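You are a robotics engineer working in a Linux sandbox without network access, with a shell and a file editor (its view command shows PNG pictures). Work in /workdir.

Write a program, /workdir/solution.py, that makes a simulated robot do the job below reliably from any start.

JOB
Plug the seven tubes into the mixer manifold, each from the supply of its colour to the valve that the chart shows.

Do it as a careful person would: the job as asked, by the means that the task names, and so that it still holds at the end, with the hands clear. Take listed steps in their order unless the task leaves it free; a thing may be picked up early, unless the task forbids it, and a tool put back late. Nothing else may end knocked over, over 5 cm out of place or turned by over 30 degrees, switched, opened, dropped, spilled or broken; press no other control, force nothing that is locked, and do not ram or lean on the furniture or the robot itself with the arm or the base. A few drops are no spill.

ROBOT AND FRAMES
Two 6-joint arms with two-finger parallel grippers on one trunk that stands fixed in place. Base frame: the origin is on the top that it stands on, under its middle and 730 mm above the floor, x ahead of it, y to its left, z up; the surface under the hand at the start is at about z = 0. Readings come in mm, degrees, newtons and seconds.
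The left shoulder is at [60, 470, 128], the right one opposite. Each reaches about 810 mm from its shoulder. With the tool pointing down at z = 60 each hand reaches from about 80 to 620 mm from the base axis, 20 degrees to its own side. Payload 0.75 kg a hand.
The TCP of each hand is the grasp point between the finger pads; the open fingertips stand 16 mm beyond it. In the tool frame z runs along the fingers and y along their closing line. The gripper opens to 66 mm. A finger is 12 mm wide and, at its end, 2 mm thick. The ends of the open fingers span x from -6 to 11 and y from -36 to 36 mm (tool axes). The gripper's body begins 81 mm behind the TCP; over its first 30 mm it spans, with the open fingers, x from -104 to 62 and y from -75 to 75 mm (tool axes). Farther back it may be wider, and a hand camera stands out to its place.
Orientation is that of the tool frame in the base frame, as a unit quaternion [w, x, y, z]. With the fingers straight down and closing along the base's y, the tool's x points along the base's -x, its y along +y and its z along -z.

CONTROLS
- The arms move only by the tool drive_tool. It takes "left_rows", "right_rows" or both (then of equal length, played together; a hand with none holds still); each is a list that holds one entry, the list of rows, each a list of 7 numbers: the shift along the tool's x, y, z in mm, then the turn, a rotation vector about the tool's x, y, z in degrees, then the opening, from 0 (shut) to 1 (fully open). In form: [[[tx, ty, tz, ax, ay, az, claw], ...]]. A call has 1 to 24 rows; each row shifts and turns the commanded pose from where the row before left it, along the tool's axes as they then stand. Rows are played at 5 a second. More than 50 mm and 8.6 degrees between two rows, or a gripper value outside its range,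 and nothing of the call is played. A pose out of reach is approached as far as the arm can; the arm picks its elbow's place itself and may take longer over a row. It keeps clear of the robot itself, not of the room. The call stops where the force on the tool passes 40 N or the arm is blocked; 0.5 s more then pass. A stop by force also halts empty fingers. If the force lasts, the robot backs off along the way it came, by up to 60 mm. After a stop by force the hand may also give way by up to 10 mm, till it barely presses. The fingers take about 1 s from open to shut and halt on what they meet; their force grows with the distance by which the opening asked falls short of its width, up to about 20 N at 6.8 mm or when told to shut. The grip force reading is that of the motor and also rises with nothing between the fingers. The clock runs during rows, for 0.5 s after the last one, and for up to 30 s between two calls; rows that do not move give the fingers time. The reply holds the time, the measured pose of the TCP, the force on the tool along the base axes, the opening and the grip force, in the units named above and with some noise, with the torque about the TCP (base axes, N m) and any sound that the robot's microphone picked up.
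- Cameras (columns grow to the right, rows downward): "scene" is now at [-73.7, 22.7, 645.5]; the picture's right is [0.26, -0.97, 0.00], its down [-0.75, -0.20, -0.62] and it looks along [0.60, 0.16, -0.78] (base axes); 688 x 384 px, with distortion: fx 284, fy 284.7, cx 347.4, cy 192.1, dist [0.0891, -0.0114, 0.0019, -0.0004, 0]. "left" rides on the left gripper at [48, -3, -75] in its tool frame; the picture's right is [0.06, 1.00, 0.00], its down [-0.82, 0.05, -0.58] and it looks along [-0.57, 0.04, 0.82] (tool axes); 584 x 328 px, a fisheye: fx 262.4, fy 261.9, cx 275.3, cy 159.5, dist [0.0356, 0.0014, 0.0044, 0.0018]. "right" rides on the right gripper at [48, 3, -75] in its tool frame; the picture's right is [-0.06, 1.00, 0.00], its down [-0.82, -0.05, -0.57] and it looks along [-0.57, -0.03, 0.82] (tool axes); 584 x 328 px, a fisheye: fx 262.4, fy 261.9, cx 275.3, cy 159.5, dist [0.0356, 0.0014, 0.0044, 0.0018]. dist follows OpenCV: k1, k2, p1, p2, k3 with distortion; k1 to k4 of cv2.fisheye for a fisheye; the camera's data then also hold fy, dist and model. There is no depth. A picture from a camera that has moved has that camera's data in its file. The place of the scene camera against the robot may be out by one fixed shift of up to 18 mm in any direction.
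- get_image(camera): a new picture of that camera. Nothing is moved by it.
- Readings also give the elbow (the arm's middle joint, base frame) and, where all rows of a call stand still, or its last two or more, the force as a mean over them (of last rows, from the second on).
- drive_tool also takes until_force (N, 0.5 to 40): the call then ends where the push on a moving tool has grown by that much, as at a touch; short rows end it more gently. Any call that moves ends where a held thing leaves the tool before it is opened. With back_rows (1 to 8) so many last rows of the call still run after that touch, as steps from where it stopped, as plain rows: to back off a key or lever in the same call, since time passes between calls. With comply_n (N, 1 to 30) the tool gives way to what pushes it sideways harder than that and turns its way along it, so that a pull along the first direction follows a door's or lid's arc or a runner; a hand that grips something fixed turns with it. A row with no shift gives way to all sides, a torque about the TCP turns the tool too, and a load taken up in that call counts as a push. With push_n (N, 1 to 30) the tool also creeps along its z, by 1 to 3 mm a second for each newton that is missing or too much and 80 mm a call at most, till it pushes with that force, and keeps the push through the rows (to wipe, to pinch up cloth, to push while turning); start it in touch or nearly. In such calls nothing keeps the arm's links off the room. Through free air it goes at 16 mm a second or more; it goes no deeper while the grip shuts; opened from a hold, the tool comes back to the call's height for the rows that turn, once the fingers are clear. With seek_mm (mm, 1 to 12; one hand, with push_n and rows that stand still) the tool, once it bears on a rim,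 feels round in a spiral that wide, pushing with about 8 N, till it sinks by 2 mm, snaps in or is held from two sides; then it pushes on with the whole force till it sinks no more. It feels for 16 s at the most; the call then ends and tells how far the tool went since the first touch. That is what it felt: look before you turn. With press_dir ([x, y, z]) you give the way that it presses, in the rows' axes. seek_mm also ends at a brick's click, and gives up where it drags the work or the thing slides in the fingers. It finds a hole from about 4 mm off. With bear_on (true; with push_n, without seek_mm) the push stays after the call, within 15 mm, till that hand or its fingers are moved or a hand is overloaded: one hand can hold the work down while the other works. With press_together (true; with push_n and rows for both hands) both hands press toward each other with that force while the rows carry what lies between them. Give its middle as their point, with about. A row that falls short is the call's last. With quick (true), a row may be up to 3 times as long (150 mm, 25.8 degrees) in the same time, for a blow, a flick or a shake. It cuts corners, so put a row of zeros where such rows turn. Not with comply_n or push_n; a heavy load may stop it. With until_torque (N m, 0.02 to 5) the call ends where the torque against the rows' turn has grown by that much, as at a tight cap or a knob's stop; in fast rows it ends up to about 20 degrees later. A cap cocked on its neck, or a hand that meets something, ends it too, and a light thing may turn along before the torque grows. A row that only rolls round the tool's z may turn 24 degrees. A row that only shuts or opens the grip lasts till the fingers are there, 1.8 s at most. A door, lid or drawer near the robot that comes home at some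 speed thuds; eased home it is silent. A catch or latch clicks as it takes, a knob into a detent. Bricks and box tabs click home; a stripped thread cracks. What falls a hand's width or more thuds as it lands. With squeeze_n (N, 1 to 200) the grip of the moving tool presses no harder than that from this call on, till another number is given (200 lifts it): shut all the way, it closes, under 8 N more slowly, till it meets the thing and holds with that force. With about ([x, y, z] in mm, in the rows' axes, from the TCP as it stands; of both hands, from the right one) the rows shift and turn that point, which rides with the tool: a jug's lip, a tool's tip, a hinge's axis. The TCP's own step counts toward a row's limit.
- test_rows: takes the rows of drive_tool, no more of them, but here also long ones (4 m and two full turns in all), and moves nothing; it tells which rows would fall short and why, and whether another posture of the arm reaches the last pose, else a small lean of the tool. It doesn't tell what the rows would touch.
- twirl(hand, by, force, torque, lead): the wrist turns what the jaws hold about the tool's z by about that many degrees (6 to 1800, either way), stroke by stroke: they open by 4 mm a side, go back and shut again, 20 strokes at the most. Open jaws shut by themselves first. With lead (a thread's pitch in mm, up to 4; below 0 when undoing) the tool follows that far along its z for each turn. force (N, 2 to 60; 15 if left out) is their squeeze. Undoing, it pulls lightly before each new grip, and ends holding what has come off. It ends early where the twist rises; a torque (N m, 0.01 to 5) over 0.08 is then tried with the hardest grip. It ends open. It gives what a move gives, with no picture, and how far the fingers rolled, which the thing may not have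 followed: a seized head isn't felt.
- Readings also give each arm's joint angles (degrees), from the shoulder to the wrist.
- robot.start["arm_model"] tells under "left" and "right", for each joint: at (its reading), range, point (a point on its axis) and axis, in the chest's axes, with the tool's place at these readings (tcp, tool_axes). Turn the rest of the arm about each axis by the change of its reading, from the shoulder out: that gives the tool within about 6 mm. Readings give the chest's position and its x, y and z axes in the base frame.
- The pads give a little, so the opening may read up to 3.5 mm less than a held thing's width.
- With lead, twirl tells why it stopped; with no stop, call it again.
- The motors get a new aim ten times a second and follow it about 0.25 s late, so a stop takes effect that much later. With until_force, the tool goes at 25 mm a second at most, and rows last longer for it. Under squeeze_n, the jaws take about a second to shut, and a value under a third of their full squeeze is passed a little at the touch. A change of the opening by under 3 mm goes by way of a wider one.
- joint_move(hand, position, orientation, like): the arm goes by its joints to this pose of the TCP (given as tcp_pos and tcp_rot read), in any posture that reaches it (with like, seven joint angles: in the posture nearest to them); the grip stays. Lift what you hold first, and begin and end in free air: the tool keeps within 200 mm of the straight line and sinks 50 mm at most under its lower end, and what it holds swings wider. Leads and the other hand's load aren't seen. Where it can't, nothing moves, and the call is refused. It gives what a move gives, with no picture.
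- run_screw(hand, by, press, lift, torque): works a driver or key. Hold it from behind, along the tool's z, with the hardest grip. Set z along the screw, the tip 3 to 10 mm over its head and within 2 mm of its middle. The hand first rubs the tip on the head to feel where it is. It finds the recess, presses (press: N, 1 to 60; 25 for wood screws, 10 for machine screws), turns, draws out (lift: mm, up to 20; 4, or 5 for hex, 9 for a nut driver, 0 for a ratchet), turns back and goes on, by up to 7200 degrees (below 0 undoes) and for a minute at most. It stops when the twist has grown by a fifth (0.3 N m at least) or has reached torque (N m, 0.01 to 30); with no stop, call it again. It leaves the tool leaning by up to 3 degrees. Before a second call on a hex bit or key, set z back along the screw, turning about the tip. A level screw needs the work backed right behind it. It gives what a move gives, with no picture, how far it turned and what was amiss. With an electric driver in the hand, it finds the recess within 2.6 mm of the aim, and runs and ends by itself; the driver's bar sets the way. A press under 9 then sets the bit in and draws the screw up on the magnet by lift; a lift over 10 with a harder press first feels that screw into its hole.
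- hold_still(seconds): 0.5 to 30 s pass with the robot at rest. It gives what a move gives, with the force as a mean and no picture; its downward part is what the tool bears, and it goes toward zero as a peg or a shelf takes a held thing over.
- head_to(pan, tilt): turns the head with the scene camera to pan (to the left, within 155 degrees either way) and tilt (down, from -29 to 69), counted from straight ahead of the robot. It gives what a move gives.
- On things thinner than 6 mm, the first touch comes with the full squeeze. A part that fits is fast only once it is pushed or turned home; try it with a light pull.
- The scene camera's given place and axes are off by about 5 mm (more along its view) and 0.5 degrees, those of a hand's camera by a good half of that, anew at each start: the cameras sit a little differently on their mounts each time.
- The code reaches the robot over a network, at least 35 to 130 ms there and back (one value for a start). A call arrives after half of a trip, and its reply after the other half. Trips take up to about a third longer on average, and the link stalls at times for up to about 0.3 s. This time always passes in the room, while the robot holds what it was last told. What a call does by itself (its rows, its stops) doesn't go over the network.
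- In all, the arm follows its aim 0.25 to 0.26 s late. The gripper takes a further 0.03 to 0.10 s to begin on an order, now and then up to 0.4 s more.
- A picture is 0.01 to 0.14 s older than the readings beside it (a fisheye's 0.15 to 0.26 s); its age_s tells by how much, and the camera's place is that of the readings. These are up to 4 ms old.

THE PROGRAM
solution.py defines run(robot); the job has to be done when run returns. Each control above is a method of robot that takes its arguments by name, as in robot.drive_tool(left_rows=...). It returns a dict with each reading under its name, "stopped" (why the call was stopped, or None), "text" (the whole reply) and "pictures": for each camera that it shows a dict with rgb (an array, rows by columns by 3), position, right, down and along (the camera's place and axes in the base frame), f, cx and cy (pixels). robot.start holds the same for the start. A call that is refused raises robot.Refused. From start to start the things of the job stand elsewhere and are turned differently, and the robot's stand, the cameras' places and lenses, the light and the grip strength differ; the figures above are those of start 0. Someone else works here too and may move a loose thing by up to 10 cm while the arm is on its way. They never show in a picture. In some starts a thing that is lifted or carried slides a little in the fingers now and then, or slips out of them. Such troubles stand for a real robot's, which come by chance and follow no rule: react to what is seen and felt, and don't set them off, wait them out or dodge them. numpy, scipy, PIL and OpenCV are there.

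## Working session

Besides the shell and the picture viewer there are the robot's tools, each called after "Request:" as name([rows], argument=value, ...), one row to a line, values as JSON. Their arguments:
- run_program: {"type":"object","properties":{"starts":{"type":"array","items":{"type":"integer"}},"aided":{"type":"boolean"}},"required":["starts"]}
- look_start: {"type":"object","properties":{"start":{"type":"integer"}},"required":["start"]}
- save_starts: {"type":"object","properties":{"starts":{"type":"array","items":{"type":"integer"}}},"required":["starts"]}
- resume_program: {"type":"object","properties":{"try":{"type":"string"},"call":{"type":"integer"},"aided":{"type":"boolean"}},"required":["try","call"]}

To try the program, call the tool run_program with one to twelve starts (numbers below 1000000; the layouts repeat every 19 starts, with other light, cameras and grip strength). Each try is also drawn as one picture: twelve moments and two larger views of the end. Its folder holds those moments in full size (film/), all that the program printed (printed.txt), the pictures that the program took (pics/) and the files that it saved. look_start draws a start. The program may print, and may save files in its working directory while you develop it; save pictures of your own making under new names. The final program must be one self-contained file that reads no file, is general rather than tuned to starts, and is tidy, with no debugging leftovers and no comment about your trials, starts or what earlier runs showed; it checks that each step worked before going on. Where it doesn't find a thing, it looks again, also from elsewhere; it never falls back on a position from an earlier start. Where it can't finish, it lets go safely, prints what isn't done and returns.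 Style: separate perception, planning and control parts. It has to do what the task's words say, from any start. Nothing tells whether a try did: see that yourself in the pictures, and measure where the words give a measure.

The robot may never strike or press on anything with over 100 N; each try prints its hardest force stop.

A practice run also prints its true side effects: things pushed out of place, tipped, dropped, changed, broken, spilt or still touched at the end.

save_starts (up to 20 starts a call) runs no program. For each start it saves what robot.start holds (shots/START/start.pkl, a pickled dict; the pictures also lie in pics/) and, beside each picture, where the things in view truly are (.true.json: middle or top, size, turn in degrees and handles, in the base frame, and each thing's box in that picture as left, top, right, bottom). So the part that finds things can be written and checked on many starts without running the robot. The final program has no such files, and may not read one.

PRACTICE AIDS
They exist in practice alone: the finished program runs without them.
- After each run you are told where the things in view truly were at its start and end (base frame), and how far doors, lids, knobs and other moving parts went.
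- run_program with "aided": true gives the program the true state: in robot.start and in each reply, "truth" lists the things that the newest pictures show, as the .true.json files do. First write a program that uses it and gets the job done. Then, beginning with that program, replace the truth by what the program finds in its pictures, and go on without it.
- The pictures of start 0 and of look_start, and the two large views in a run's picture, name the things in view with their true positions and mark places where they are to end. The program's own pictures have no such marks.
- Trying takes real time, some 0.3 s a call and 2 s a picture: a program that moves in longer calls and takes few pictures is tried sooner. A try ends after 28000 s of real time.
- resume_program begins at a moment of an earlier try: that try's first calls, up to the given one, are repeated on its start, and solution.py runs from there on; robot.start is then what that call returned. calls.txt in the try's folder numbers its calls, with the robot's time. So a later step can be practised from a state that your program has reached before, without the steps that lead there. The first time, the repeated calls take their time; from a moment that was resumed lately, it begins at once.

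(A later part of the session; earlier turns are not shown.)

```bash
cd /workdir && wc -l src/*.py && cat src/60_job.py
```

```text
  146 src/00_head.py
  114 src/10_camera.py
  143 src/11_manifold.py
   32 src/12_chart.py
  131 src/13_tubes.py
  198 src/14_plug.py
   67 src/30_kinematics.py
   28 src/31_calibration.py
  174 src/32_room.py
  277 src/33_grips.py
  129 src/50_arm.py
  524 src/60_job.py
 1963 total


class Job:
    """The steps of the job; each checks its outcome and raises Setback where it did not work."""

    def __init__(self, robot):
        self.robot, self.room = robot, Room()
        self.left, self.right = (Arm(robot, side, self.room) for side in ("left", "right"))
        self.left.other, self.right.other = self.right, self.left
        self.scene_fix = Pose(np.zeros(3), np.eye(3))
        self.bounds, self.setbacks = None, 0

    # ---- Getting to know the bench ----

    def park(self, arm):
        """Brings the hand up, out of the scene camera's view of the work."""
        rest = Pose(np.array([280.0, 480, 330] if arm is self.left else [190.0, -330, 300]), upright_axes(180))
        if length(arm.goal.p - rest.p) < 15:
            return
        if self.room.chart is None:
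            arm.move(Pose(np.array([arm.goal.p[0], max(arm.goal.p[1], rest.p[1]), rest.p[2]]), arm.goal.R), rest)
        else:
            arm.travel(rest)

    def scene(self):
        view = View(self.robot.get_image(camera="scene")["pictures"]["scene"])
        view.pose = self.scene_fix * view.pose
        return view

    def prepare(self):
        """Finds the manifold, reads the chart and measures the arms."""
        room = self.room
        self.park(self.right)
        self.park(self.left)
        for pan, tilt in ((20, 53), (10, 48), (32, 48), (-10, 53)):
            self.robot.head_to(pan=pan, tilt=tilt)
            self.robot.hold_still(seconds=0.5)
            view = self.scene()
            manifold, chart = find_manifold(view), read_chart(view)
            if manifold and chart:
                break
        else:
            raise Setback("the manifold and its chart were not found")
        room.supplies, room.valves = name_colours(ring_colours(view, manifold)[SUPPLY]), chart[1]
        room.manifold, room.chart = Pose(level(manifold.p, MANIFOLD_HEIGHT), manifold.R), chart[0]
        self.calibrate_arms()
        R = turn(Z, bearing(room.manifold.R[:, 0]) - bearing(manifold.R[:, 0]))
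        self.scene_fix = Pose(room.manifold.p - R @ manifold.p, R)
        view.pose = self.scene_fix * view.pose
        room.chart, room.home = (read_chart(view) or chart)[0], room.manifold.p

    def calibrate_arms(self):
        arms = self.left, self.right
        turns = waist_offsets([arm.model.shoulder for arm in arms], [self.calibrate_left(), self.calibrate_right()])
        for arm, angle in zip(arms, turns):
            arm.correct(arm.offsets + arm.model.sense * angle * np.eye(6)[0])
        self.room.manifold = self.room.manifold.swung(self.left.model.shoulder, turns[0])

    def calibrate_left(self):
        front, side = (grip_axes(-Z, heading(angle), 42) for angle in (180, 90))
        views = [((-60, 0, 150), upright_axes(180)), ((0, -60, 110), upright_axes(-100)), ((36, 90, 70), side),
                 ((36, -40, 60), side), ((10, 0, 100), upright_axes(20)), ((-36, -90, 60), front),
                 ((-36, 90, 60), front)]
        return self.calibrate(self.left, [Pose(self.room.manifold.p + p, R) for p, R in views], known=False)

    def calibrate_right(self):
        middle = self.room.manifold.p
        views = [((-40, -170, 250), -90), ((-20, -190, 170), -30), ((-110, -170, 160), -135),
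                 ((-30, -170, 170), 180), ((-60, -130, 150), 140), ((-30, -190, 130), -90)]
        tools = [view_in_reach(self.right, middle + eye, middle - 60 * Y, heading(top)) for eye, top in views]
        return self.calibrate(self.right, tools, known=True)

    def calibrate(self, arm, tools, known):
        """Finds where the arm truly is from how its camera sees the manifold; returns the manifold's pose."""
        room, mount, first, sightings = self.room, arm.mount, self.room.manifold, []
        if not known:
            first = Pose(first.p, turn(Z, bearing(first.R[:, 0])))
        for tool in tools:
            if arm.model.margin(tool) < 0:
                continue
            arm.travel(tool)
            view = arm.look()
            seen = track_manifold(view, room.manifold, room.supplies, (), 21 if len(sightings) > 2 else 45)
            if seen:
                sightings.append((arm.model.joints(arm.reported), seen.inverse() * view.pose))
                offsets, arm.mount, manifold, misfits = calibrate(arm.model, mount, sightings, first, known)
                arm.correct(offsets)
                room.manifold = first if known else manifold
        if len(sightings) < 4 or np.median(misfits) > 2:
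            arm.mount = mount
            arm.correct(np.zeros(6))
            raise Setback(f"the {arm.side} arm could not be measured against the manifold")
        self.park(arm)
        return manifold

    def sight_manifold(self, view, reach=6):
        room = self.room
        seen = track_manifold(view, room.manifold, room.supplies, room.plugged, reach)
        if seen:
            room.manifold = seen
        elif shifted_manifold(self.scene(), room.manifold):
            raise Setback("the manifold is not where it was")

    def overview(self):
        """A scene picture; if it shows that the manifold has moved, the left hand looks where to."""
        view = self.scene()
        moved = shifted_manifold(view, self.room.manifold)
        if moved is None:
            return view
        self.relocate(moved)
        return self.scene()

    def relocate(self, guess):
        self.room.move_manifold(guess)
        for view in self.look_at(self.left, guess.p, 240, [0]):
            self.sight_manifold(view, reach=21)
        self.park(self.left)

    def survey(self):
        """Finds the loose tubes in the scene picture."""
        room = self.room
        self.park(self.left)
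        self.park(self.right)
        view = self.overview()
        found = [find_tube(view, colour, room.manifold, room.chart, room.whereabouts(colour))
                 for colour in COLOURS if colour not in room.plugged.values()]
        tubes = {tube.colour: tube for tube in found if tube}
        room.courses.update({colour: tube.points for colour, tube in tubes.items()})
        if self.bounds is None:
            points = np.vstack(list(room.courses.values()))[:, :2]
            self.bounds = points.min(0) - 30, points.max(0) + 30
        return tubes

    def search(self, colour):
        """Looks with the hands for a tube that the scene picture does not show."""
        room = self.room
        for place in room.manifold([(0, 260, 0), (-180, 0, 0), (0, -260, 0)]):
            arm = self.nearer_arm(place)
            views = self.look_at(arm, place, 300, [0, 180], lead=40)
            self.park(arm)
            for view in views:
                if tube := find_tube(view, colour, room.manifold, room.chart, room.whereabouts(colour)):
                    return tube
        raise Setback(f"the {colour} tube was not found")

    def nearer_arm(self, point):
        return min(self.left, self.right, key=lambda arm: length(arm.model.shoulder - point))

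    def look_at(self, arm, target, height, tops, lead=0.0):
        """Two views of target side by side; each setback in a row brings another point of view."""
        views, arm.opening = [], 66.0
        aside = 12 * min(self.setbacks, 4) * heading(140 * self.setbacks)
        for tool in plan_views(self.room, arm, target + aside, height, tops, lead):
            arm.travel(tool)
            views.append(arm.look())
        return views

    def look_along(self, arm, frame):
        self.park(arm.other)
        return self.look_at(arm, frame.p, 260, bearing(frame.R[:, 0]) + np.array([0, 180]), lead=40)

    # ---- Laying a tube out ----

    def clear_manifold(self):
        """Takes away the loose tubes that lie on the manifold or under it."""
        for _ in range(12):
            tubes = self.survey()
            overlaps = {colour: tube.seen[self.room.footprint_distance(tube.points) < 2.5]
                        for colour, tube in tubes.items()}
            in_the_way = [colour for colour in tubes if len(overlaps[colour])]
            if not in_the_way:
                return
            self.attempt(self.shift, max(in_the_way, key=lambda colour: overlaps[colour].sum()), tubes)

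    def lay_out(self, colour):
        """Brings the tube to the table in front of the manifold; returns its frame there."""
        for _ in range(6):
            tubes = self.survey()
            if colour not in tubes:
                tubes[colour] = self.search(colour)
            if lies_at(tubes[colour], plan_stage(self.room, colour)):
                return tubes[colour].frame
            if place := self.shift(colour, tubes, aside=False):
                return place
        raise Setback(f"the {colour} tube could not be freed")

    def shift(self, colour, tubes, aside=True):
        """Lays the tube out, and returns that place, or aside; a tube that is not free is only freed."""
        room, tube = self.room, tubes[colour]
        arm = self.nearer_arm(tube.frame.p)
        views = self.look_along(arm, tube.frame)
        close = [other for other in tubes.values() if length(other.points[:, None] - tube.points).min() < 70]
        traced = {other.colour: trace_tube(views, other.colour, other.frame, room.manifold, room.chart,
                                           room.highest(other.colour)) for other in close}
        tube = traced[colour]
        if tube is None:
            raise Setback(f"the {colour} tube is not where it was")
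        room.courses.update({name: other.points for name, other in traced.items() if other})
        on_top = [name for name, other in traced.items() if other and name != colour and lies_on(other, tube, views)]
        if on_top:
            self.shift(on_top[0], {name: tubes[name] for name in tubes if name != colour})
        elif len(room.pinned_points(tube)):
            self.unpin(views, tube)
        elif aside:
            self.carry(arm, tube, plan_aside(room, tube, self.bounds))
        else:
            return self.carry(arm, tube, plan_stage(room, colour))
        return None

    def carry(self, arm, tube, place):
        """Lifts a loose tube clear of everything and sets it down at place."""
        (grip, up, over, release), overhang = plan_carry(self.room, arm.model, tube, place)
        with self.gripping(arm, TUBE_OPENING + 10) as way:
            self.take_tube(arm, tube, grip, TUBE_OPENING)
            way.extend([grip, up])
            arm.move(up, step=15)
            self.room.carried.add(tube.colour)
            arm.travel(over, drooping_balls(grip, overhang), step=20)
            arm.move(release, step=12)
            if arm.width < 2:
                raise Setback(f"the {tube.colour} tube slipped out of the fingers")
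            self.room.courses[tube.colour] = (release * grip.inverse())(tube.points)
        return place

    def unpin(self, views, tube):
        """Frees a tube from under the manifold; pulling it against that weight would kink it."""
        room = self.room
        under = room.pinned_points(tube)
        end, side = np.sign(under[:, :2].mean(0))
        depth = MANIFOLD_HALF[1] - (side * under[:, 1]).min()
        leeway = 45 - length(room.manifold.p - room.home)
        if depth < min(20, leeway - 13) and np.ptp(under[:, 0]) < 1.5 * MANIFOLD_HALF[0]:
            self.slide_off(-25 * end, side, depth + 13)
        elif side < 0:
            self.swing_out(views, tube)
        else:
            raise Setback(f"the {tube.colour} tube lies too far under the manifold")

    def swing_out(self, views, traced):
        tube = straightened(views, traced)
        under = next(points for points in map(self.room.pinned_points, (tube, traced)) if len(points))
        lever, grip, out = plan_swing(self.room, self.left.model, tube, under[[0, -1]])
        self.park(self.right)
        with self.gripping(self.left, PLUG_OPENING) as way:
            self.take_tube(self.left, tube, grip, PLUG_OPENING)
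            way.append(grip)
            with self.levered_up(self.right, -1, *lever):
                for pose in path_through(self.left.model, [grip, out], step=10):
                    self.left.move(pose, step=5)
                    if length(level(self.left.read("contact_force"))) > 15:
                        raise Setback(f"the {tube.colour} tube is still held fast")

    def slide_off(self, lever, side, distance):
        """Lets one end of the manifold ride on a fingertip, which slides along the table."""
        room, arm = self.room, self.left if side > 0 else self.right
        inward = -side * unit(level(room.manifold.R[:, 1]))
        self.stand_clear()
        with self.levered_up(arm, side, lever):
            start, gone, force = arm.goal, 0.0, 6
            while gone < distance and force < 30:
                arm.follow([start.shifted((gone + 4) * inward)], force=force * inward + 7 * Z)
                before, gone = gone, (arm.pose(LOWER_TIP) - start(LOWER_TIP)) @ inward
                force += 2 * (gone < before + 2)
            room.move_manifold(room.manifold.shifted(gone * inward))
        self.relocate(shifted_manifold(self.scene(), room.manifold) or room.manifold)

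    @contextlib.contextmanager
    def levered_up(self, arm, side, x, yaw=0):
        """Raises one end of the manifold by twisting a fingertip that stands on the table under it."""
        lever = plan_lever(self.room, arm.model, side, x, yaw)
        inward, twist = unit(level(lever.R[:, 2])), Pose(np.zeros(3), np.eye(3)).swung(LOWER_TIP - 5 * X, 40)
        way_in = 14 * inward / np.cos(np.radians(yaw))
        ready = lever.shifted(4 * Z - way_in)
        arm.opening = 66.0
        arm.travel(ready.backed(40))
        arm.approach(ready, step=5)
        try:
            if not arm.lower_to_touch(16):
                raise Setback("the fingertip did not find the table")
            for part in np.diff([0, *np.linspace(0.5, 1, 8)]):
                arm.move(arm.goal.shifted(part * way_in), step=2, force=4 * inward)
                if arm.read("contact_force") @ inward < -10:
                    break
            arm.move(arm.goal * twist, step=4, force=4 * inward)
            yield
            arm.move(arm.goal * twist.inverse(), step=4)
        finally:
            arm.move(arm.goal.shifted(-40 * inward), arm.goal.shifted(40 * Z - 50 * inward), step=4)
        self.park(arm)

    def take_tube(self, arm, tube, grip, opening):
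        arm.opening = opening
        arm.travel(grip.backed(50))
        if not still_there(arm.look(), tube, grip(FINGERTIP)):
            raise Setback(f"the {tube.colour} tube has moved")
        arm.approach(grip.backed(18), step=12)
        arm.approach(grip.shifted(1.5 * Z), step=5)
        arm.lower_to_touch(4)
        if not 2 < arm.grip(1.0) < opening - 11:
            raise Setback(f"the fingers missed the {tube.colour} tube")
        self.room.courses.pop(tube.colour, None)

    @contextlib.contextmanager
    def gripping(self, arm, opening):
        """Ends with the hand open and drawn back; after a setback its load first goes back its way."""
        way = []
        try:
            yield way
        except Setback:
            if way and arm.width > 2:
                reached = np.argmin([length(pose.p - arm.goal.p) for pose in way])
                with contextlib.suppress(Setback):
                    arm.move(*(pose.shifted(8 * Z) for pose in way[reached::-1]), step=15)
            raise
        finally:
            arm.grip(opening)
            arm.move(arm.goal.backed(50), step=12)

    # ---- Plugging ----

    def plug_supply(self, colour):
        """Lays the tube out and puts its first plug into the supply of its colour."""
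        arm, room = self.left, self.room
        place = self.lay_out(colour)
        views = self.look_along(arm, place)
        tube = trace_tube(views, colour, place, room.manifold, room.chart)
        if tube is None or length(tube.frame.p - place.p) > 40:
            raise Setback(f"the {colour} tube is not where it was laid")
        room.courses[colour] = tube.points
        plug = self.hover(colour, views, find_lying_plug(views, tube), Z, TABLE_GRIP)
        socket = room.socket_of(colour, SUPPLY)
        with self.gripping(arm, PLUG_OPENING) as way:
            held = self.take_plug(colour, plug, TABLE_GRIP)
            seat = room.seat(socket)
            side, path = plan_way(room, arm.model, colour, seat, held, range(45, 95, 5),
                                  partial(plan_raise, arm.model, held, arm.goal * held, seat))
            way.extend([arm.goal, *path])
            arm.follow(way)
            self.insert(colour, held, socket, side)
        room.courses[colour] = bent_tube(seat, Pose(level(seat.p, 45) - 165 * X, plug_axes(-X - Z)))

    def plug_valve(self, colour):
        """Puts the free plug of a tube that stands in its supply into its valve.

        A plug that hangs too far to the left for that is only led to the front, to be taken anew there.
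        """
        arm, room = self.left, self.room
        supply, socket = room.seat(room.socket_of(colour, SUPPLY)), room.socket_of(colour, VALVE)
        views, plug = self.find_free_plug(colour, supply)
        side = plan_hanging_grip(room, arm.model, colour, plug, supply)
        if side is None:
            raise Setback(f"the free {colour} plug is out of reach")
        plug = self.hover(colour, views, plug, side, AIR_GRIP)
        with self.gripping(arm, PLUG_OPENING) as way:
            held = self.take_plug(colour, plug, AIR_GRIP)
            if direct := wrist_turns_to_front(arm.model, arm.goal):
                seat, sides = room.seat(socket), (180, 170, 190, 200, 210, 220)
            else:
                seat, sides = Pose(level(supply.p, 15) + 150 * heading(205), supply.R), range(130, 70, -10)
            side, path = plan_way(room, arm.model, colour, seat, held, sides,
                                  partial(plan_arch, arm.model, held, arm.goal * held, supply, seat))
            way.extend([arm.goal, *path])
            arm.follow(way)
            if direct:
                self.insert(colour, held, socket, side)
        room.courses[colour] = bent_tube(supply, seat)

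    def find_free_plug(self, colour, supply):
        """Follows a tube from its supply as seen from afar; returns close views of its plug, and its pose."""
        arm, room = self.left, self.room
        tops = np.array([-40, 0, 40])
        views = [self.overview(), *self.look_at(arm, level(supply.p - 80 * X, 70), 260, tops)]
        course = trace_standing_tube(views, colour, supply, room.solid_distance)
        if course is None:
            raise Setback(f"the {colour} tube was not seen at its supply")
        room.courses[colour] = course
        views = self.look_at(arm, course[-1], 190, bearing(supply.p - course[-1]) + tops)
        plug = find_hanging_plug(views, colour, course, room.solid_distance)
        if plug is None:
            raise Setback(f"the free {colour} plug was not found")
        room.courses[colour] = bent_tube(supply, plug)
        return views, plug

    def hover(self, colour, views, plug, side, grip):
        """Goes near a plug and returns its pose as seen from there, with x toward the hand."""
        arm = self.left
        tool = grip_in_reach(arm.model, Pose(plug.p, plug_axes(plug.R[:, 2], side)), grip)
        arm.opening = PLUG_OPENING + 10
        arm.travel(tool.backed(70))
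        arm.move(tool.backed(40), rest=1)
        view = arm.look()
        plug = refit_plug(views + [view], colour, plug)
        if plug_scores([view], colour, plug.p[None], plug.R[None], gap=1.0)[0] < 0.35:
            raise Setback(f"the {colour} plug has moved")
        return Pose(plug.p, plug_axes(plug.R[:, 2], side))

    def take_plug(self, colour, plug, grip):
        """Returns the plug's pose in the tool frame."""
        arm, tool = self.left, grip_in_reach(self.left.model, plug, grip)
        arm.opening = PLUG_OPENING
        arm.approach(tool.backed(10), step=8)
        arm.approach(tool, step=4)
        if not 11 < arm.grip(0.0) < 17:
            raise Setback(f"the fingers missed the {colour} plug")
        held = arm.pose.inverse() * plug
        return self.see_held(colour, Pose(held.p * [1, 0, 1], plug_axes(held.R[:, 2] * [1, 0, 1], -X)), arm.look())

    def see_held(self, colour, guess, view):
        if self.left.width < 11:
            raise Setback(f"the {colour} plug slipped out of the fingers")
        held, _ = find_held_plug([view.riding(self.left.mount)], colour, guess)
        if abs(held.p[0]) > 5:
            raise Setback(f"the {colour} plug sits badly in the fingers")
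        return held

    def insert(self, colour, held, socket, side):
        """Aims the held plug at the socket by eye, feels that it enters, and presses it home."""
        arm, room = self.left, self.room

        def tool_at(height, aside=0.0):
            seat = room.seat(socket)
            pin = seat.R[:, 2]
            middle = seat.p - (height + PIN_TIP - BODY_HALF) * pin + aside * heading(side)
            return Pose(middle, plug_axes(pin, heading(side))) * held.inverse()

        def tip_height():
            return room.manifold.local((arm.pose * held)(PIN_TIP * Z))[2]

        def look():
            view = arm.look()
            self.sight_manifold(view)
            return self.see_held(colour, held, view)

        def enter(aside):
            """Lowers the pin into the hole; returns how hard other tubes hold the hand up."""
            tip = held(PIN_TIP * Z)
            for height in (10, 6, 4, 3, 2.5):
                arm.approach(tool_at(height, aside), 3.1, tip)
                if height < 5 and length(level(arm.error(tip))) < 0.6:
                    break
            drag = np.clip(arm.read("contact_force")[2] - 4, 0, 6)
            arm.approach(tool_at(-5, aside), 2.5, tip)
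            return drag

        def clicks_in(aside, drag):
            for force in (2, 4, 6, 9, 12, 14, 16, 18, 20, 22):
                if arm.read("contact_force")[2] > (8.5 + drag if tip_height() > -5.5 else 27):
                    return False
                if "snap" in arm.follow([tool_at(max(tip_height() - 3, -15), aside)], force=-(force + drag) * Z):
                    return True
            return False

        arm.move(arm.goal)
        held = look()
        for aside in (0, 0, 2, -2, 0):
            arm.approach(tool_at(16), step=8)
            held = look()
            if clicks_in(aside, enter(aside)):
                room.plugged[socket] = colour
                arm.move(arm.pose)
                return
            arm.move(tool_at(25), step=5)
        raise Setback(f"the {colour} plug did not click in")

    # ---- The whole job ----

    def connect(self, colour):
        for _ in range(9):
            if self.room.socket_of(colour, VALVE) not in self.room.plugged:
                self.attempt(self.plug_next_end, colour)

    def plug_next_end(self, colour):
        if self.setbacks and self.room.plugged:
            self.inspect()
        if self.room.socket_of(colour, SUPPLY) in self.room.plugged:
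            self.plug_valve(colour)
        else:
            self.plug_supply(colour)

    def attempt(self, step, *arguments):
        """Runs a step; a refused call or a picture that gives nothing to reckon with is a setback too."""
        try:
            step(*arguments)
            self.setbacks = 0
        except (Setback, self.robot.Refused, ValueError, LookupError, cv2.error) as setback:
            self.setbacks += 1
            print(f"Setback: {setback}.")
            self.stand_clear()

    def stand_clear(self):
        for arm in sorted((self.left, self.right), key=lambda arm: abs(arm.goal.p[1] - 100)):
            with contextlib.suppress(Setback, self.robot.Refused):
                self.park(arm)

    def inspect(self):
        """Counts as open again each socket whose hole can be seen."""
        room = self.room
        views = [self.overview(), *self.look_at(self.left, room.manifold(-70 * X), 250, [0])]
        contrasts = np.max([hole_contrasts(view, room.manifold) for view in views], axis=0)
        room.plugged = {socket: colour for socket, colour in room.plugged.items() if contrasts[socket] < 0.5}

    def open_ends(self):
        room = self.room
        return [f"{colour} {name}" for colour in COLOURS for row, name in ((SUPPLY, "supply"), (VALVE, "valve"))
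                if not room.plugged or room.socket_of(colour, row) not in room.plugged]

    def work(self):
        """One round through the job; a later round does what is still open."""
        if self.room.home is None:
            self.prepare()
        self.attempt(self.clear_manifold)
        for colour in self.room.supplies[::-1]:
            self.connect(colour)
        self.attempt(self.inspect)


def run(robot):
    job = Job(robot)
    for _ in range(3):
        if job.open_ends():
            job.attempt(job.work)
    job.stand_clear()
    open_ends = job.open_ends()
    print(f"Not done: {', '.join(open_ends)}." if open_ends else "All seven tubes are plugged in as the chart shows.")
```

```bash
cd /workdir && cat src/32_room.py src/33_grips.py
```

```text
# ---- Free space and paths ----

def box_distance(points, low, high):
    beyond = np.maximum(np.asarray(low) - points, points - np.asarray(high))
    return length(np.maximum(beyond, 0)) + np.minimum(beyond.max(-1), 0)


def hand_balls(width):
    """Balls (x, y, z, radius in the tool frame) that fill the hand."""
    finger = np.array([(-0.5, 1, 15, 2), (5.5, 1, 15, 2), (2.5, 2, 6, 5), (2.5, 5, -4, 8), (3, 9, -18, 11),
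                       (8, 14, -42, 17), (0, 22, -72, 21)]) + [0, width / 2, 0, 0]
    body = [(0, -28, -98, 30), (0, 28, -98, 30), (50, 0, -80, 16), (-82, 0, -108, 29), (-45, 0, -115, 24),
            (0, 0, -145, 36), (0, 0, -200, 42)]
    return np.vstack([finger, finger * [1, -1, 1, 1], body])


def tube_balls(points):
    """Balls along a tube, from pin to pin."""
    ends = [points[i] + np.outer([5, 10, 16, 22], unit(points[i] - points[j])) for i, j in ((0, 5), (-1, -6))]
    points = np.vstack([points, *ends])
    in_plug = length(points[:, None] - [end[0] for end in ends]).min(1) < 14
    return np.column_stack([points, np.where(in_plug, BODY_RADIUS, TUBE_RADIUS)])


def drooping_balls(grip, overhang):
    """Balls in the tool frame along a tube that hangs from the fingers to both sides."""
    reach = np.linspace(-overhang, overhang, 13)[:, None]
    return np.insert(0.85 * (reach * unit(level(grip.R[:, 0])) - np.abs(reach) * Z) @ grip.R, 3, 10, axis=1)


def bent_tube(first, second):
    """The likely course of a tube between two plug poses."""
    t = np.linspace(0, 1, 100)[:, None]
    a, b = first(SLEEVE_END * Z), second(SLEEVE_END * Z)
    for handle in range(30, 160, 4):
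        c, d = a - handle * first.R[:, 2], b - handle * second.R[:, 2]
        curve = (1 - t) ** 3 * a + 3 * t * (1 - t) * ((1 - t) * c + t * d) + t ** 3 * b
        if length(np.diff(curve, axis=0)).sum() > PLUG_SPACING + 2 * SLEEVE_END:
            break
    return np.vstack([np.linspace(first.p, a, 10), curve, np.linspace(b, second.p, 10)])


class Room:
    """What is known of the bench: the fixtures, and where each tube lies or is plugged."""

    LIMITS = np.array([(-60, -470, -1e3), (BACK_WALL, SIDE_WALL, 1e3)])

    def __init__(self):
        self.manifold = self.home = self.chart = None
        self.supplies, self.valves = [], []
        self.courses = {}
        self.plugged = {}
        self.carried = set()

    def socket_of(self, colour, row):
        return row, (self.supplies, self.valves)[row].index(colour)

    def seat(self, socket):
        """The pose of a plug that is home in the socket."""
        return self.manifold * Pose(SOCKETS[socket] + BODY_HALF * Z, plug_axes(-Z, X))

    def move_manifold(self, pose):
        shift, self.manifold = pose * self.manifold.inverse(), pose
        self.courses.update({colour: shift(self.courses[colour]) for colour in self.plugged.values()})

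    def footprint_distance(self, points):
        return box_distance(self.manifold.local(points)[:, :2], -MANIFOLD_HALF, MANIFOLD_HALF)

    def pinned_points(self, tube):
        """The tube's points under the manifold, in the manifold's frame."""
        under = (self.footprint_distance(tube.points) < 2.5) & (tube.points[:, 2] < 12)
        return self.manifold.local(tube.points[under & (tube.colour not in self.carried)])

    def whereabouts(self, colour):
        """Points near which a tube is looked for: the manifold, and its last known course."""
        return np.vstack([self.manifold(SOCKETS[VALVE]), self.courses.get(colour, self.manifold.p)])

    def highest(self, colour):
        """How high a loose tube can lie; one that has slipped from the hand may lean on those that stand."""
        return 170 if colour in self.carried and self.plugged else 52

    def solid_distance(self, points):
        """Distance from the walls, the manifold, the chart and the robot's stands."""
        half = np.append(MANIFOLD_HALF, 0)
        distances = [
            -box_distance(points, *self.LIMITS),
            box_distance(self.manifold.local(points), -half - 80 * Z, half),
            box_distance(self.chart.local(points), (-100, CHART_SIDES[0], -200), (CHART_LENGTH, CHART_SIDES[1], 5)),
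            length(points[..., :2]) - 50,
            box_distance(np.abs(points), (0, 365, -50), (165, 575, 80))]
        return np.min(distances, axis=0)

    def tube_distance(self, points, skip=()):
        balls = [tube_balls(course) for colour, course in self.courses.items() if colour not in skip]
        if not balls:
            return np.full(np.shape(points)[:-1], 1e3)
        balls = np.vstack(balls)
        distance, nearest = cKDTree(balls[:, :3]).query(points)
        return distance - balls[nearest, 3]

    def clearances(self, tools, balls, skip=()):
        """For each tool pose, the distance of the hand's balls from solid things and from tubes."""
        centres, radii = np.array([tool(balls[:, :3]) for tool in tools]), balls[:, 3]
        above = np.where(radii > 15, centres[..., 2], 1e3)
        return ((np.minimum(self.solid_distance(centres), above) - radii).min(1),
                (self.tube_distance(centres, skip) - radii).min(1))


def direct_path(model, start, goal, step=30.0):
    """Poses that swing evenly round the shoulder, with the wrist's joints turning evenly too."""
    q0, q1 = model.joints(start), model.joints(goal)
    ends = np.array([start.p, goal.p]) - level(model.shoulder)
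    polar = np.column_stack([length(level(ends)), bearing(ends), ends[:, 2]])
    count = int(max(length(goal.p - start.p) / step, np.abs(q1 - q0).max() / 12)) + 1
    while True:
        path = [Pose(level(model.shoulder + radius * heading(angle), z), model.pose(q).R)
                for (radius, angle, z), q in zip(np.linspace(*polar, count + 1), np.linspace(q0, q1, count + 1))]
        swing = max(length(turn_vector(a.R.T @ b.R)) for a, b in zip(path, path[1:])) / min(7.5, step / 2)
        if swing <= 1:
            return path[1:]
        count = int(count * swing) + 1


def path_through(model, stops, step=30.0):
    legs = [(a, b) for a, b in zip(stops, stops[1:]) if not (np.allclose(a.p, b.p) and np.allclose(a.R, b.R))]
    return [pose for a, b in legs for pose in direct_path(model, a, b, step)] or stops[-1:]


def detours(room, model, start, goal):
    """Lists of stops between two poses, from the shortest way to the widest."""
    def upright(pose):
        out = level(pose.p - model.shoulder)
        return Pose(pose.p + max(320 - length(out), 0) * unit(out), turn_onto(pose.R[:, 2], -Z) @ pose.R)

    def stretched(pose):
        return pose.shifted(110 * heading(model.sense * model.joints(pose)[0]))

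    outer = max(room.manifold.local([start.p, goal.p])[:, 1], key=abs)
    corner = room.manifold(np.append((MANIFOLD_HALF + 70) * [-1, np.sign(outer)], 0))
    lifted = [[Pose(level(end.p, max(end.p[2], top)), end.R) for end in (start, goal)] for top in range(20, 330, 50)]
    yield from lifted
    for a, b in lifted:
        across = direct_path(model, a, b)
        middle = across[len(across) // 2]
        inward = 70 * unit(level(room.manifold(-150 * X) - middle.p))
        yield from ([a, Pose(level(corner, max(a.p[2], b.p[2])), middle.R), b], [a, upright(middle), b], [a], [b],
                    [a, a.shifted(inward), b.shifted(inward), b], [upright(a), b], [a, upright(b)],
                    [upright(a), upright(b)], [stretched(a), b], [a, stretched(b)], [stretched(a), stretched(b)])


def plan_route(room, model, start, goal, balls, step):
    """The first path that keeps the hand clear, or else the one that comes nearest to it."""
    need = np.minimum(np.min(room.clearances([start, goal], balls), axis=0) - 3, 25)
    least = min(model.margin(start) - 2, 0)
    routes = []
    for stops in detours(room, model, start, goal):
        if min(map(model.margin, stops)) < least:
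            continue
        path = path_through(model, [start, *stops, goal], step)
        places = np.array([pose.p for pose in path])
        wanted = np.min([need[i] + 0.15 * length(places - end.p) for i, end in enumerate((start, goal))], axis=0)
        clearances = room.clearances(path, balls)
        if clearances[0].min() < min(*need, 0) - 10 or min(map(model.margin, path)) < least:
            continue
        solid, loose = clearances - np.minimum(wanted, 25)
        slack = min(solid.min(), 0.5 * loose.min())
        if slack >= 0:
            return path
        routes.append((slack, path))
    if not routes:
        raise Setback("the arm has no free way")
    return max(routes, key=lambda route: route[0] - 0.03 * len(route[1]))[1]


# ---- Views, grips and places ----

def view_pose(mount, eye, target, top):
    """The tool pose from which its camera at eye sees target between the fingertips."""
    along = unit(target - eye)
    right = unit(np.cross(along, top))
    axes = np.column_stack([right, np.cross(along, right), along]) @ turn(X, -10)
    return Pose(eye, axes) * mount.inverse()


def view_in_reach(arm, eye, target, top):
    """The tool pose for a view, with the eye brought as far toward the shoulder as the arm needs."""
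    inward = unit(level(arm.model.shoulder - eye))
    tools = [view_pose(arm.mount, eye + closer * inward, target, top) for closer in range(0, 141, 20)]
    return max(tools, key=lambda tool: min(arm.model.margin(tool), 12))


def plan_views(room, arm, target, height, tops, lead=0.0):
    """Two tool poses side by side above target, the pictures' top toward one of the bearings."""
    inward = unit(level(arm.model.shoulder - target))
    now = arm.model.joints(arm.goal)
    pairs, scores = [], []
    for top, back, closer, aside, rise in product(heading(np.array(tops)), (-20, 40), (-70, 0, 60, 120), (-50, 0, 50),
                                                  (height, 0.8 * height)):
        eye = target + rise * Z + (back + lead) * top + closer * inward
        tools = [view_pose(arm.mount, eye + (aside + side) * np.cross(Z, top), target + lead * top, top)
                 for side in (-45, 45)]
        pairs.append(tools)
        scores.append(3 * min(*map(arm.model.margin, tools), 10) - 0.02 * np.abs(arm.model.joints(tools[0]) - now).max()
                      - 0.04 * abs(closer) - 0.12 * abs(aside) + 0.08 * rise)
    clear = np.min(room.clearances(sum(pairs, []), hand_balls(66)), axis=0).reshape(-1, 2).min(1)
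    return pairs[np.argmax(scores + np.minimum(clear, 25))]


def plug_grip(slant, depth):
    """The tool in a plug's frame: it comes from +x, and its tips reach depth mm past the axis."""
    R = grip_axes(Z, X, slant)
    return Pose(-depth * X - R @ FINGER_OUTLINE[0], R)


TABLE_GRIP, AIR_GRIP = plug_grip(42, BODY_RADIUS + 2), plug_grip(48, BODY_RADIUS + 2)


def grip_in_reach(model, plug, grip):
    """The tool's pose at a plug; where the wrist is at its end, the closing fingers turn the plug a little."""
    tools = [(plug * grip).swung(plug.p, angle) for angle in (0, -5, 5, -10, 10, -15, 15, -20, 20)]
    return max(tools, key=lambda tool: min(model.margin(tool), 2))


def straight_course(place):
    return place(np.outer(np.linspace(-0.5, 0.5, 25), (PLUG_SPACING + 2 * PIN_TIP) * X) + BODY_RADIUS * Z)


def plan_stage(room, colour):
    """Where to lay a tube in front of the manifold so that the plug at its +x end can be taken."""
    places = [Pose(np.array([x, room.manifold.p[1] + y, 0.0]), turn(Z, angle))
              for x, y, angle in product(range(70, 260, 10), range(-100, 1, 20), (65, 75, 85))]
    courses = np.array([straight_course(place) for place in places])
    tools = [place * Pose(PLUG_SPACING / 2 * X + BODY_RADIUS * Z, plug_axes(X)) * TABLE_GRIP for place in places]
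    solid, loose = room.clearances(tools, hand_balls(PLUG_OPENING), [colour])
    scores = (np.minimum(solid, 14) + np.minimum(loose, 14)
              + 0.7 * np.minimum(room.solid_distance(courses).min(1), 55)
              + 0.3 * np.minimum(room.tube_distance(courses, [colour]).min(1), 25)
              - [0.02 * length(place.p[:2] - (190, 130)) + 0.05 * abs(bearing(place.R[:, 0]) - 80) for place in places])
    return places[scores.argmax()]


def lies_at(tube, place):
    frame = tube.frame
    return length(frame.p - place.p) < 35 and abs(frame.R[:, 0] @ place.R[:, 1]) < 0.2


def plan_aside(room, tube, bounds):
    """A free place beside the manifold, within the bounds in which the tubes lay at first."""
    places = [Pose(np.array([x, y, 0.0]), turn(Z, angle))
              for x, y, angle in product(range(150, 560, 30), range(-200, 590, 10), range(-30, 31, 10))]
    courses = np.array([straight_course(place) for place in places])
    gaps = np.array([room.solid_distance(courses), room.tube_distance(courses, [tube.colour])]).min(-1)
    hand_gaps = room.solid_distance(courses[:, 12] + 120 * Z)
    scores = ((3 * np.minimum(gaps, 16) + 0.3 * np.minimum(gaps, 40)).sum(0) + 4 * np.minimum(hand_gaps, 75)
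              - 0.4 * np.maximum(box_distance(courses[..., :2], *bounds), 0).max(1)
              - 0.04 * length(courses[:, 12] - tube.frame.p))
    return places[scores.argmax()]


def leant_into_reach(model, tool):
    """The tool, leant about its fingertips toward or from the shoulder till it is in reach; else None."""
    tips = tool(FINGERTIP)
    for lean in (0, 10, -10, 20, -20, 30, -30):
        R = turn(np.cross(tips - model.shoulder, Z), lean) @ tool.R
        leant = Pose(tips - R @ FINGERTIP, R)
        if model.margin(leant) > 8 and angle_between(R[:, 2], -Z) < 50:
            return leant
    return None


def tube_grips(room, tube, indices, opening):
    """Tool poses that take a lying tube at one of these points, the best first, each with its index."""
    grips, costs = [], []
    for i in indices:
        along = level(tube.direction(i))
        tips = level(tube.points[i], tube.points[i, 2] - 7 if tube.points[i, 2] > 9 else 0.0)
        for flip, lean, tilt in product((0, 180), (-30, -15, 0, 15, 30), (-14, 0, 14)):
            R = turn(along, tilt) @ upright_axes(bearing(along) + flip, lean)
            grips.append((Pose(tips - R @ FINGERTIP + np.abs(R[2]) @ [5, opening / 3, 0] * Z, R), i))
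            costs.append(0.25 * abs(i - np.mean(indices)) + 0.15 * abs(lean) + 0.4 * abs(tilt)
                         + 20 * (tube.seen[i] < 0.3))
    balls = np.vstack([hand_balls(opening), np.append(FINGERTIP - 4 * Z, 6)])
    solid, loose = room.clearances([grip for grip, _ in grips], balls, [tube.colour])
    scores = 2 * np.minimum(solid, 10) + 0.2 * np.minimum(solid, 25) + 2 * np.minimum(loose, 6) - costs
    return [grips[k] for k in np.argsort(-scores)[:200] if solid[k] > -2]


def can_approach(model, grip):
    return min(model.margin(grip.backed(distance)) for distance in (0, 50)) > 4


def plan_carry(room, model, tube, place):
    """Tool poses that take a tube, lift it, bring it over place and set it down, and its overhang."""
    about = wrap(bearing(place.p - room.manifold.p) - bearing(tube.frame.p - room.manifold.p))
    carries = [Pose(place.p, place.R @ turn(Z, flip)) * tube.frame.inverse() for flip in (0, 180)]
    carry = min(carries, key=lambda c: abs(wrap(bearing(c.R[:, 0]) - about)))
    for grip, i in tube_grips(room, tube, range(12, len(tube.points) - 11, 3), TUBE_OPENING):
        overhang = 2 * max(i, len(tube.points) - i)
        lift = (overhang + 10) * Z
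        down = carry * grip
        down = down.shifted((6 - down(FINGERTIP)[2]) * Z)
        stops = [grip] + [leant_into_reach(model, pose) for pose in (grip.shifted(lift), down.shifted(lift), down)]
        if (all(stops) and can_approach(model, grip)
                and room.clearances(stops[1:], hand_balls(TUBE_OPENING + 10))[0].min() > 5
                and np.abs(np.diff([model.joints(stop) for stop in stops], axis=0)).max() < 200):
            return stops, overhang
    raise Setback(f"the {tube.colour} tube is out of reach")


def plan_lever(room, model, side, x, yaw=0):
    """The open hand with its lower fingertip under the manifold's left (side 1) or right end."""
    R = room.manifold.R @ turn(Z, 90 + 90 * side + yaw) @ turn(X, -32) @ np.column_stack([-X, Z, Y])
    lever = Pose(level(room.manifold([x, side * (MANIFOLD_HALF[1] - 6), 0])) - R @ LOWER_TIP, R)
    if not can_approach(model, lever):
        raise Setback("the manifold cannot be levered up")
    return lever


def plan_swing(room, model, tube, exits):
    """For a tube deep under the manifold's right end: the lever's x and yaw, a grip on a plug, and its goal.

    That plug swings round the other one, so that the tube stays straight. The lever is turned
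    away from the tube, which could catch in its finger. Of a tube that lies right across, only
    the front half is swung out: the lever bars the rest. exits are where it leaves the manifold.
    """
    if np.ptp(exits[:, 0]) > 1.5 * MANIFOLD_HALF[0] and exits[:, 1].min() > 3 - MANIFOLD_HALF[1]:
        end, lever, past = exits[:, 0].argmin(), (MANIFOLD_HALF[0] - 12, 5), (30, -MANIFOLD_HALF[1], 0)
    else:
        end = exits[:, 1].argmax()
        lever, past = np.sign(exits[end, 0]) * np.array([-50, -45]), (exits[end, 0], -MANIFOLD_HALF[1] - 28, 0)
    plug, pivot = tube.points[[-end, end - 1]]
    ahead = unit(level(room.manifold(past) - pivot))
    too_far = max(3 - room.solid_distance(pivot + (length(plug - pivot) + PIN_TIP) * ahead), 0)
    for grip, _ in tube_grips(room, tube, np.flatnonzero(length(tube.points - plug) < 10), PLUG_OPENING):
        out = grip.swung(pivot, bearing(ahead) - bearing(plug - pivot))
        out = leant_into_reach(model, out.shifted((6 - out(FINGERTIP)[2]) * Z - too_far * ahead))
        if (out and can_approach(model, grip) and room.clearances([out], hand_balls(PLUG_OPENING))[0].min() > 0
                and np.abs(model.joints(out) - model.joints(grip)).max() < 120):
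            return lever, grip, out
    raise Setback(f"the {tube.colour} tube cannot be drawn from under the manifold")


def lies_on(upper, lower, views):
    """Whether the first tube crosses on top of the second."""
    a, b = tube_balls(upper.points), tube_balls(lower.points)
    overlap = a[:, None, 3] + b[:, 3] - 2 - length(a[:, None, :2] - b[:, :2])
    i, j = np.nonzero(overlap > max(0, overlap.max() - 2))
    if not len(i):
        return False
    seen = [np.append(tube.seen, np.repeat(tube.seen[[0, -1]], 4)) for tube in (upper, lower)]
    breaks = np.mean([colour_break(view, lower, upper) - colour_break(view, upper, lower) for view in views])
    return 4 * breaks + np.mean(np.clip(a[i, 2] - b[j, 2], -6, 6) / 12 + seen[0][i] - seen[1][j]) > 0


def wrist_turns_to_front(model, grip):
    """Whether the hand can come round to the manifold's front from this grip without wringing the tube."""
    return model.joints(grip)[5] < 0


def plan_hanging_grip(room, model, colour, plug, supply):
    """The side from which the hand can best take a hanging plug; None if there is none."""
    pin, options = plug.R[:, 2], []
    for roll in range(-90, 91, 15):
        side = turn(pin, roll) @ (unit(level(plug.p - supply.p)) + Z)
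        axes = plug_axes(pin, side)
        grip = grip_in_reach(model, Pose(plug.p, axes), AIR_GRIP)
        tools = [grip.backed(back) for back in (0, 30, 70)]
        solid, loose = np.min(room.clearances(tools, hand_balls(PLUG_OPENING), [colour]), axis=1)
        margin = min(map(model.margin, tools))
        twist = angle_between(turn_onto(pin, -Z) @ axes[:, 0], -X)
        if solid > -3 and loose > -14 and margin > 2:
            room_left = min(solid, 10) + 3 * min(solid, 1) + 2 * min(loose, 8) + min(margin, 10)
            cost = 0.06 * twist + 0.08 * abs(roll) + angle_between(grip.R[:, 1], axes @ AIR_GRIP.R[:, 1])
            options.append((wrist_turns_to_front(model, grip), room_left - cost, side))
    return max(options, key=lambda option: option[:2])[2] if options else None


def leaning(side, toward=0.0, degrees=0.0):
    """Axes of a plug with the hand at one bearing and the tube leaning toward another."""
    return turn(heading(toward + 90), degrees) @ plug_axes(-Z, heading(side))


def plan_way(room, model, colour, seat, held, sides, path_to):
    """The hand's bearing from a socket, the first of sides with room enough and a path, and that path."""
    def score(side):
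        tool = Pose(seat.p, leaning(side)) * held.inverse()
        tools = [tool, tool.shifted(40 * Z), tool.backed(40)]
        balls = hand_balls(PLUG_OPENING)
        solid = room.clearances(tools, balls[balls[:, 3] > 15])[0].min()
        loose = room.clearances(tools, balls, [colour])[1].min()
        return 2 * min(solid, 10) + 0.5 * min(loose, 0) + 3 * min(*map(model.margin, tools), 8)

    for side in sorted(sides, key=lambda side: 0.1 * abs(side - sides[0]) - score(side)):
        if path := path_to(side):
            return side, path
    raise Setback(f"the arm cannot bring the {colour} plug to its socket")


def first_in_reach(model, held, plans, adjust=lambda tool: tool):
    """The tool's path for the first list of plug poses that the arm can follow; None if there is none."""
    best, chosen = 0.0, None
    for stops in plans:
        tools = [stop * held.inverse() for stop in stops]
        if np.abs(np.diff([model.joints(tool) for tool in tools], axis=0)).max() > 170:
            continue
        path = [adjust(tool) for tool in path_through(model, tools, step=14)]
        margin = min(*map(model.margin, path[2:]), 4)
        if margin > best:
            best, chosen = margin, path
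        if best == 4:
            break
    return chosen


def plan_raise(model, held, start, seat, side):
    """From the table to above a supply, so that the tube comes to bend toward the robot."""
    return first_in_reach(model, held, (
        [start, Pose(start.p + [15, -40, 110], turn(Z, yaw) @ start.R),
         Pose(np.array([max(start.p[0] + 60, 260), y, 200]), leaning(62, toward, 55)),
         Pose(np.array([seat.p[0] - 40, min(seat.p[1], y + 100), 230]), leaning(side + 10, 175, 35)),
         Pose(level(seat.p, 160), leaning(side, 170, 20)), Pose(seat.p + 55 * Z, leaning(side, 170, 8))]
        for yaw, toward, y in product((-10, -25, 0), (205, 220, 235), (120, 60))))


def plan_arch(model, held, start, supply, seat, side):
    """Bends a tube from its supply over the other tubes to above its valve.

    The plug goes round the supply and never across it, which would kink the tube.
    """
    out, toward = bearing(np.array([start.p, seat.p]) - supply.p) % 360

    def stop(way, distance, height, lean, twist):
        return Pose(level(supply.p, height) + distance * heading(way),
                    leaning(side + twist + 0.3 * (way - side), way + 180, lean))

    def stops(swing, lean, twist):
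        arc = np.linspace((out + swing, lean), (toward, lean - 10), 2 + int(abs(out + swing - toward) / 60))
        return [start, stop(out + swing, 160, max(120, start.p[2] + 25), 55, twist),
                *(stop(way, 125, 175, tilt, twist) for way, tilt in arc),
                stop(toward, length(seat.p - supply.p) + 15, 135, 20, twist / 2), Pose(seat.p + 55 * Z, leaning(side))]

    def slackened(tool):
        """The tool, brought so near the supply that the tube does not draw tight."""
        bend = (SLEEVE_END - 30) * Z
        span = supply(bend) - (tool * held)(bend)
        return tool.shifted(max(length(span) - 0.6 * PLUG_SPACING, 0) * unit(span))

    plans = starmap(stops, product((0, 20, 40, -30), (70, 55), (0, 25, -25)))
    return first_in_reach(model, held, plans, slackened)
```

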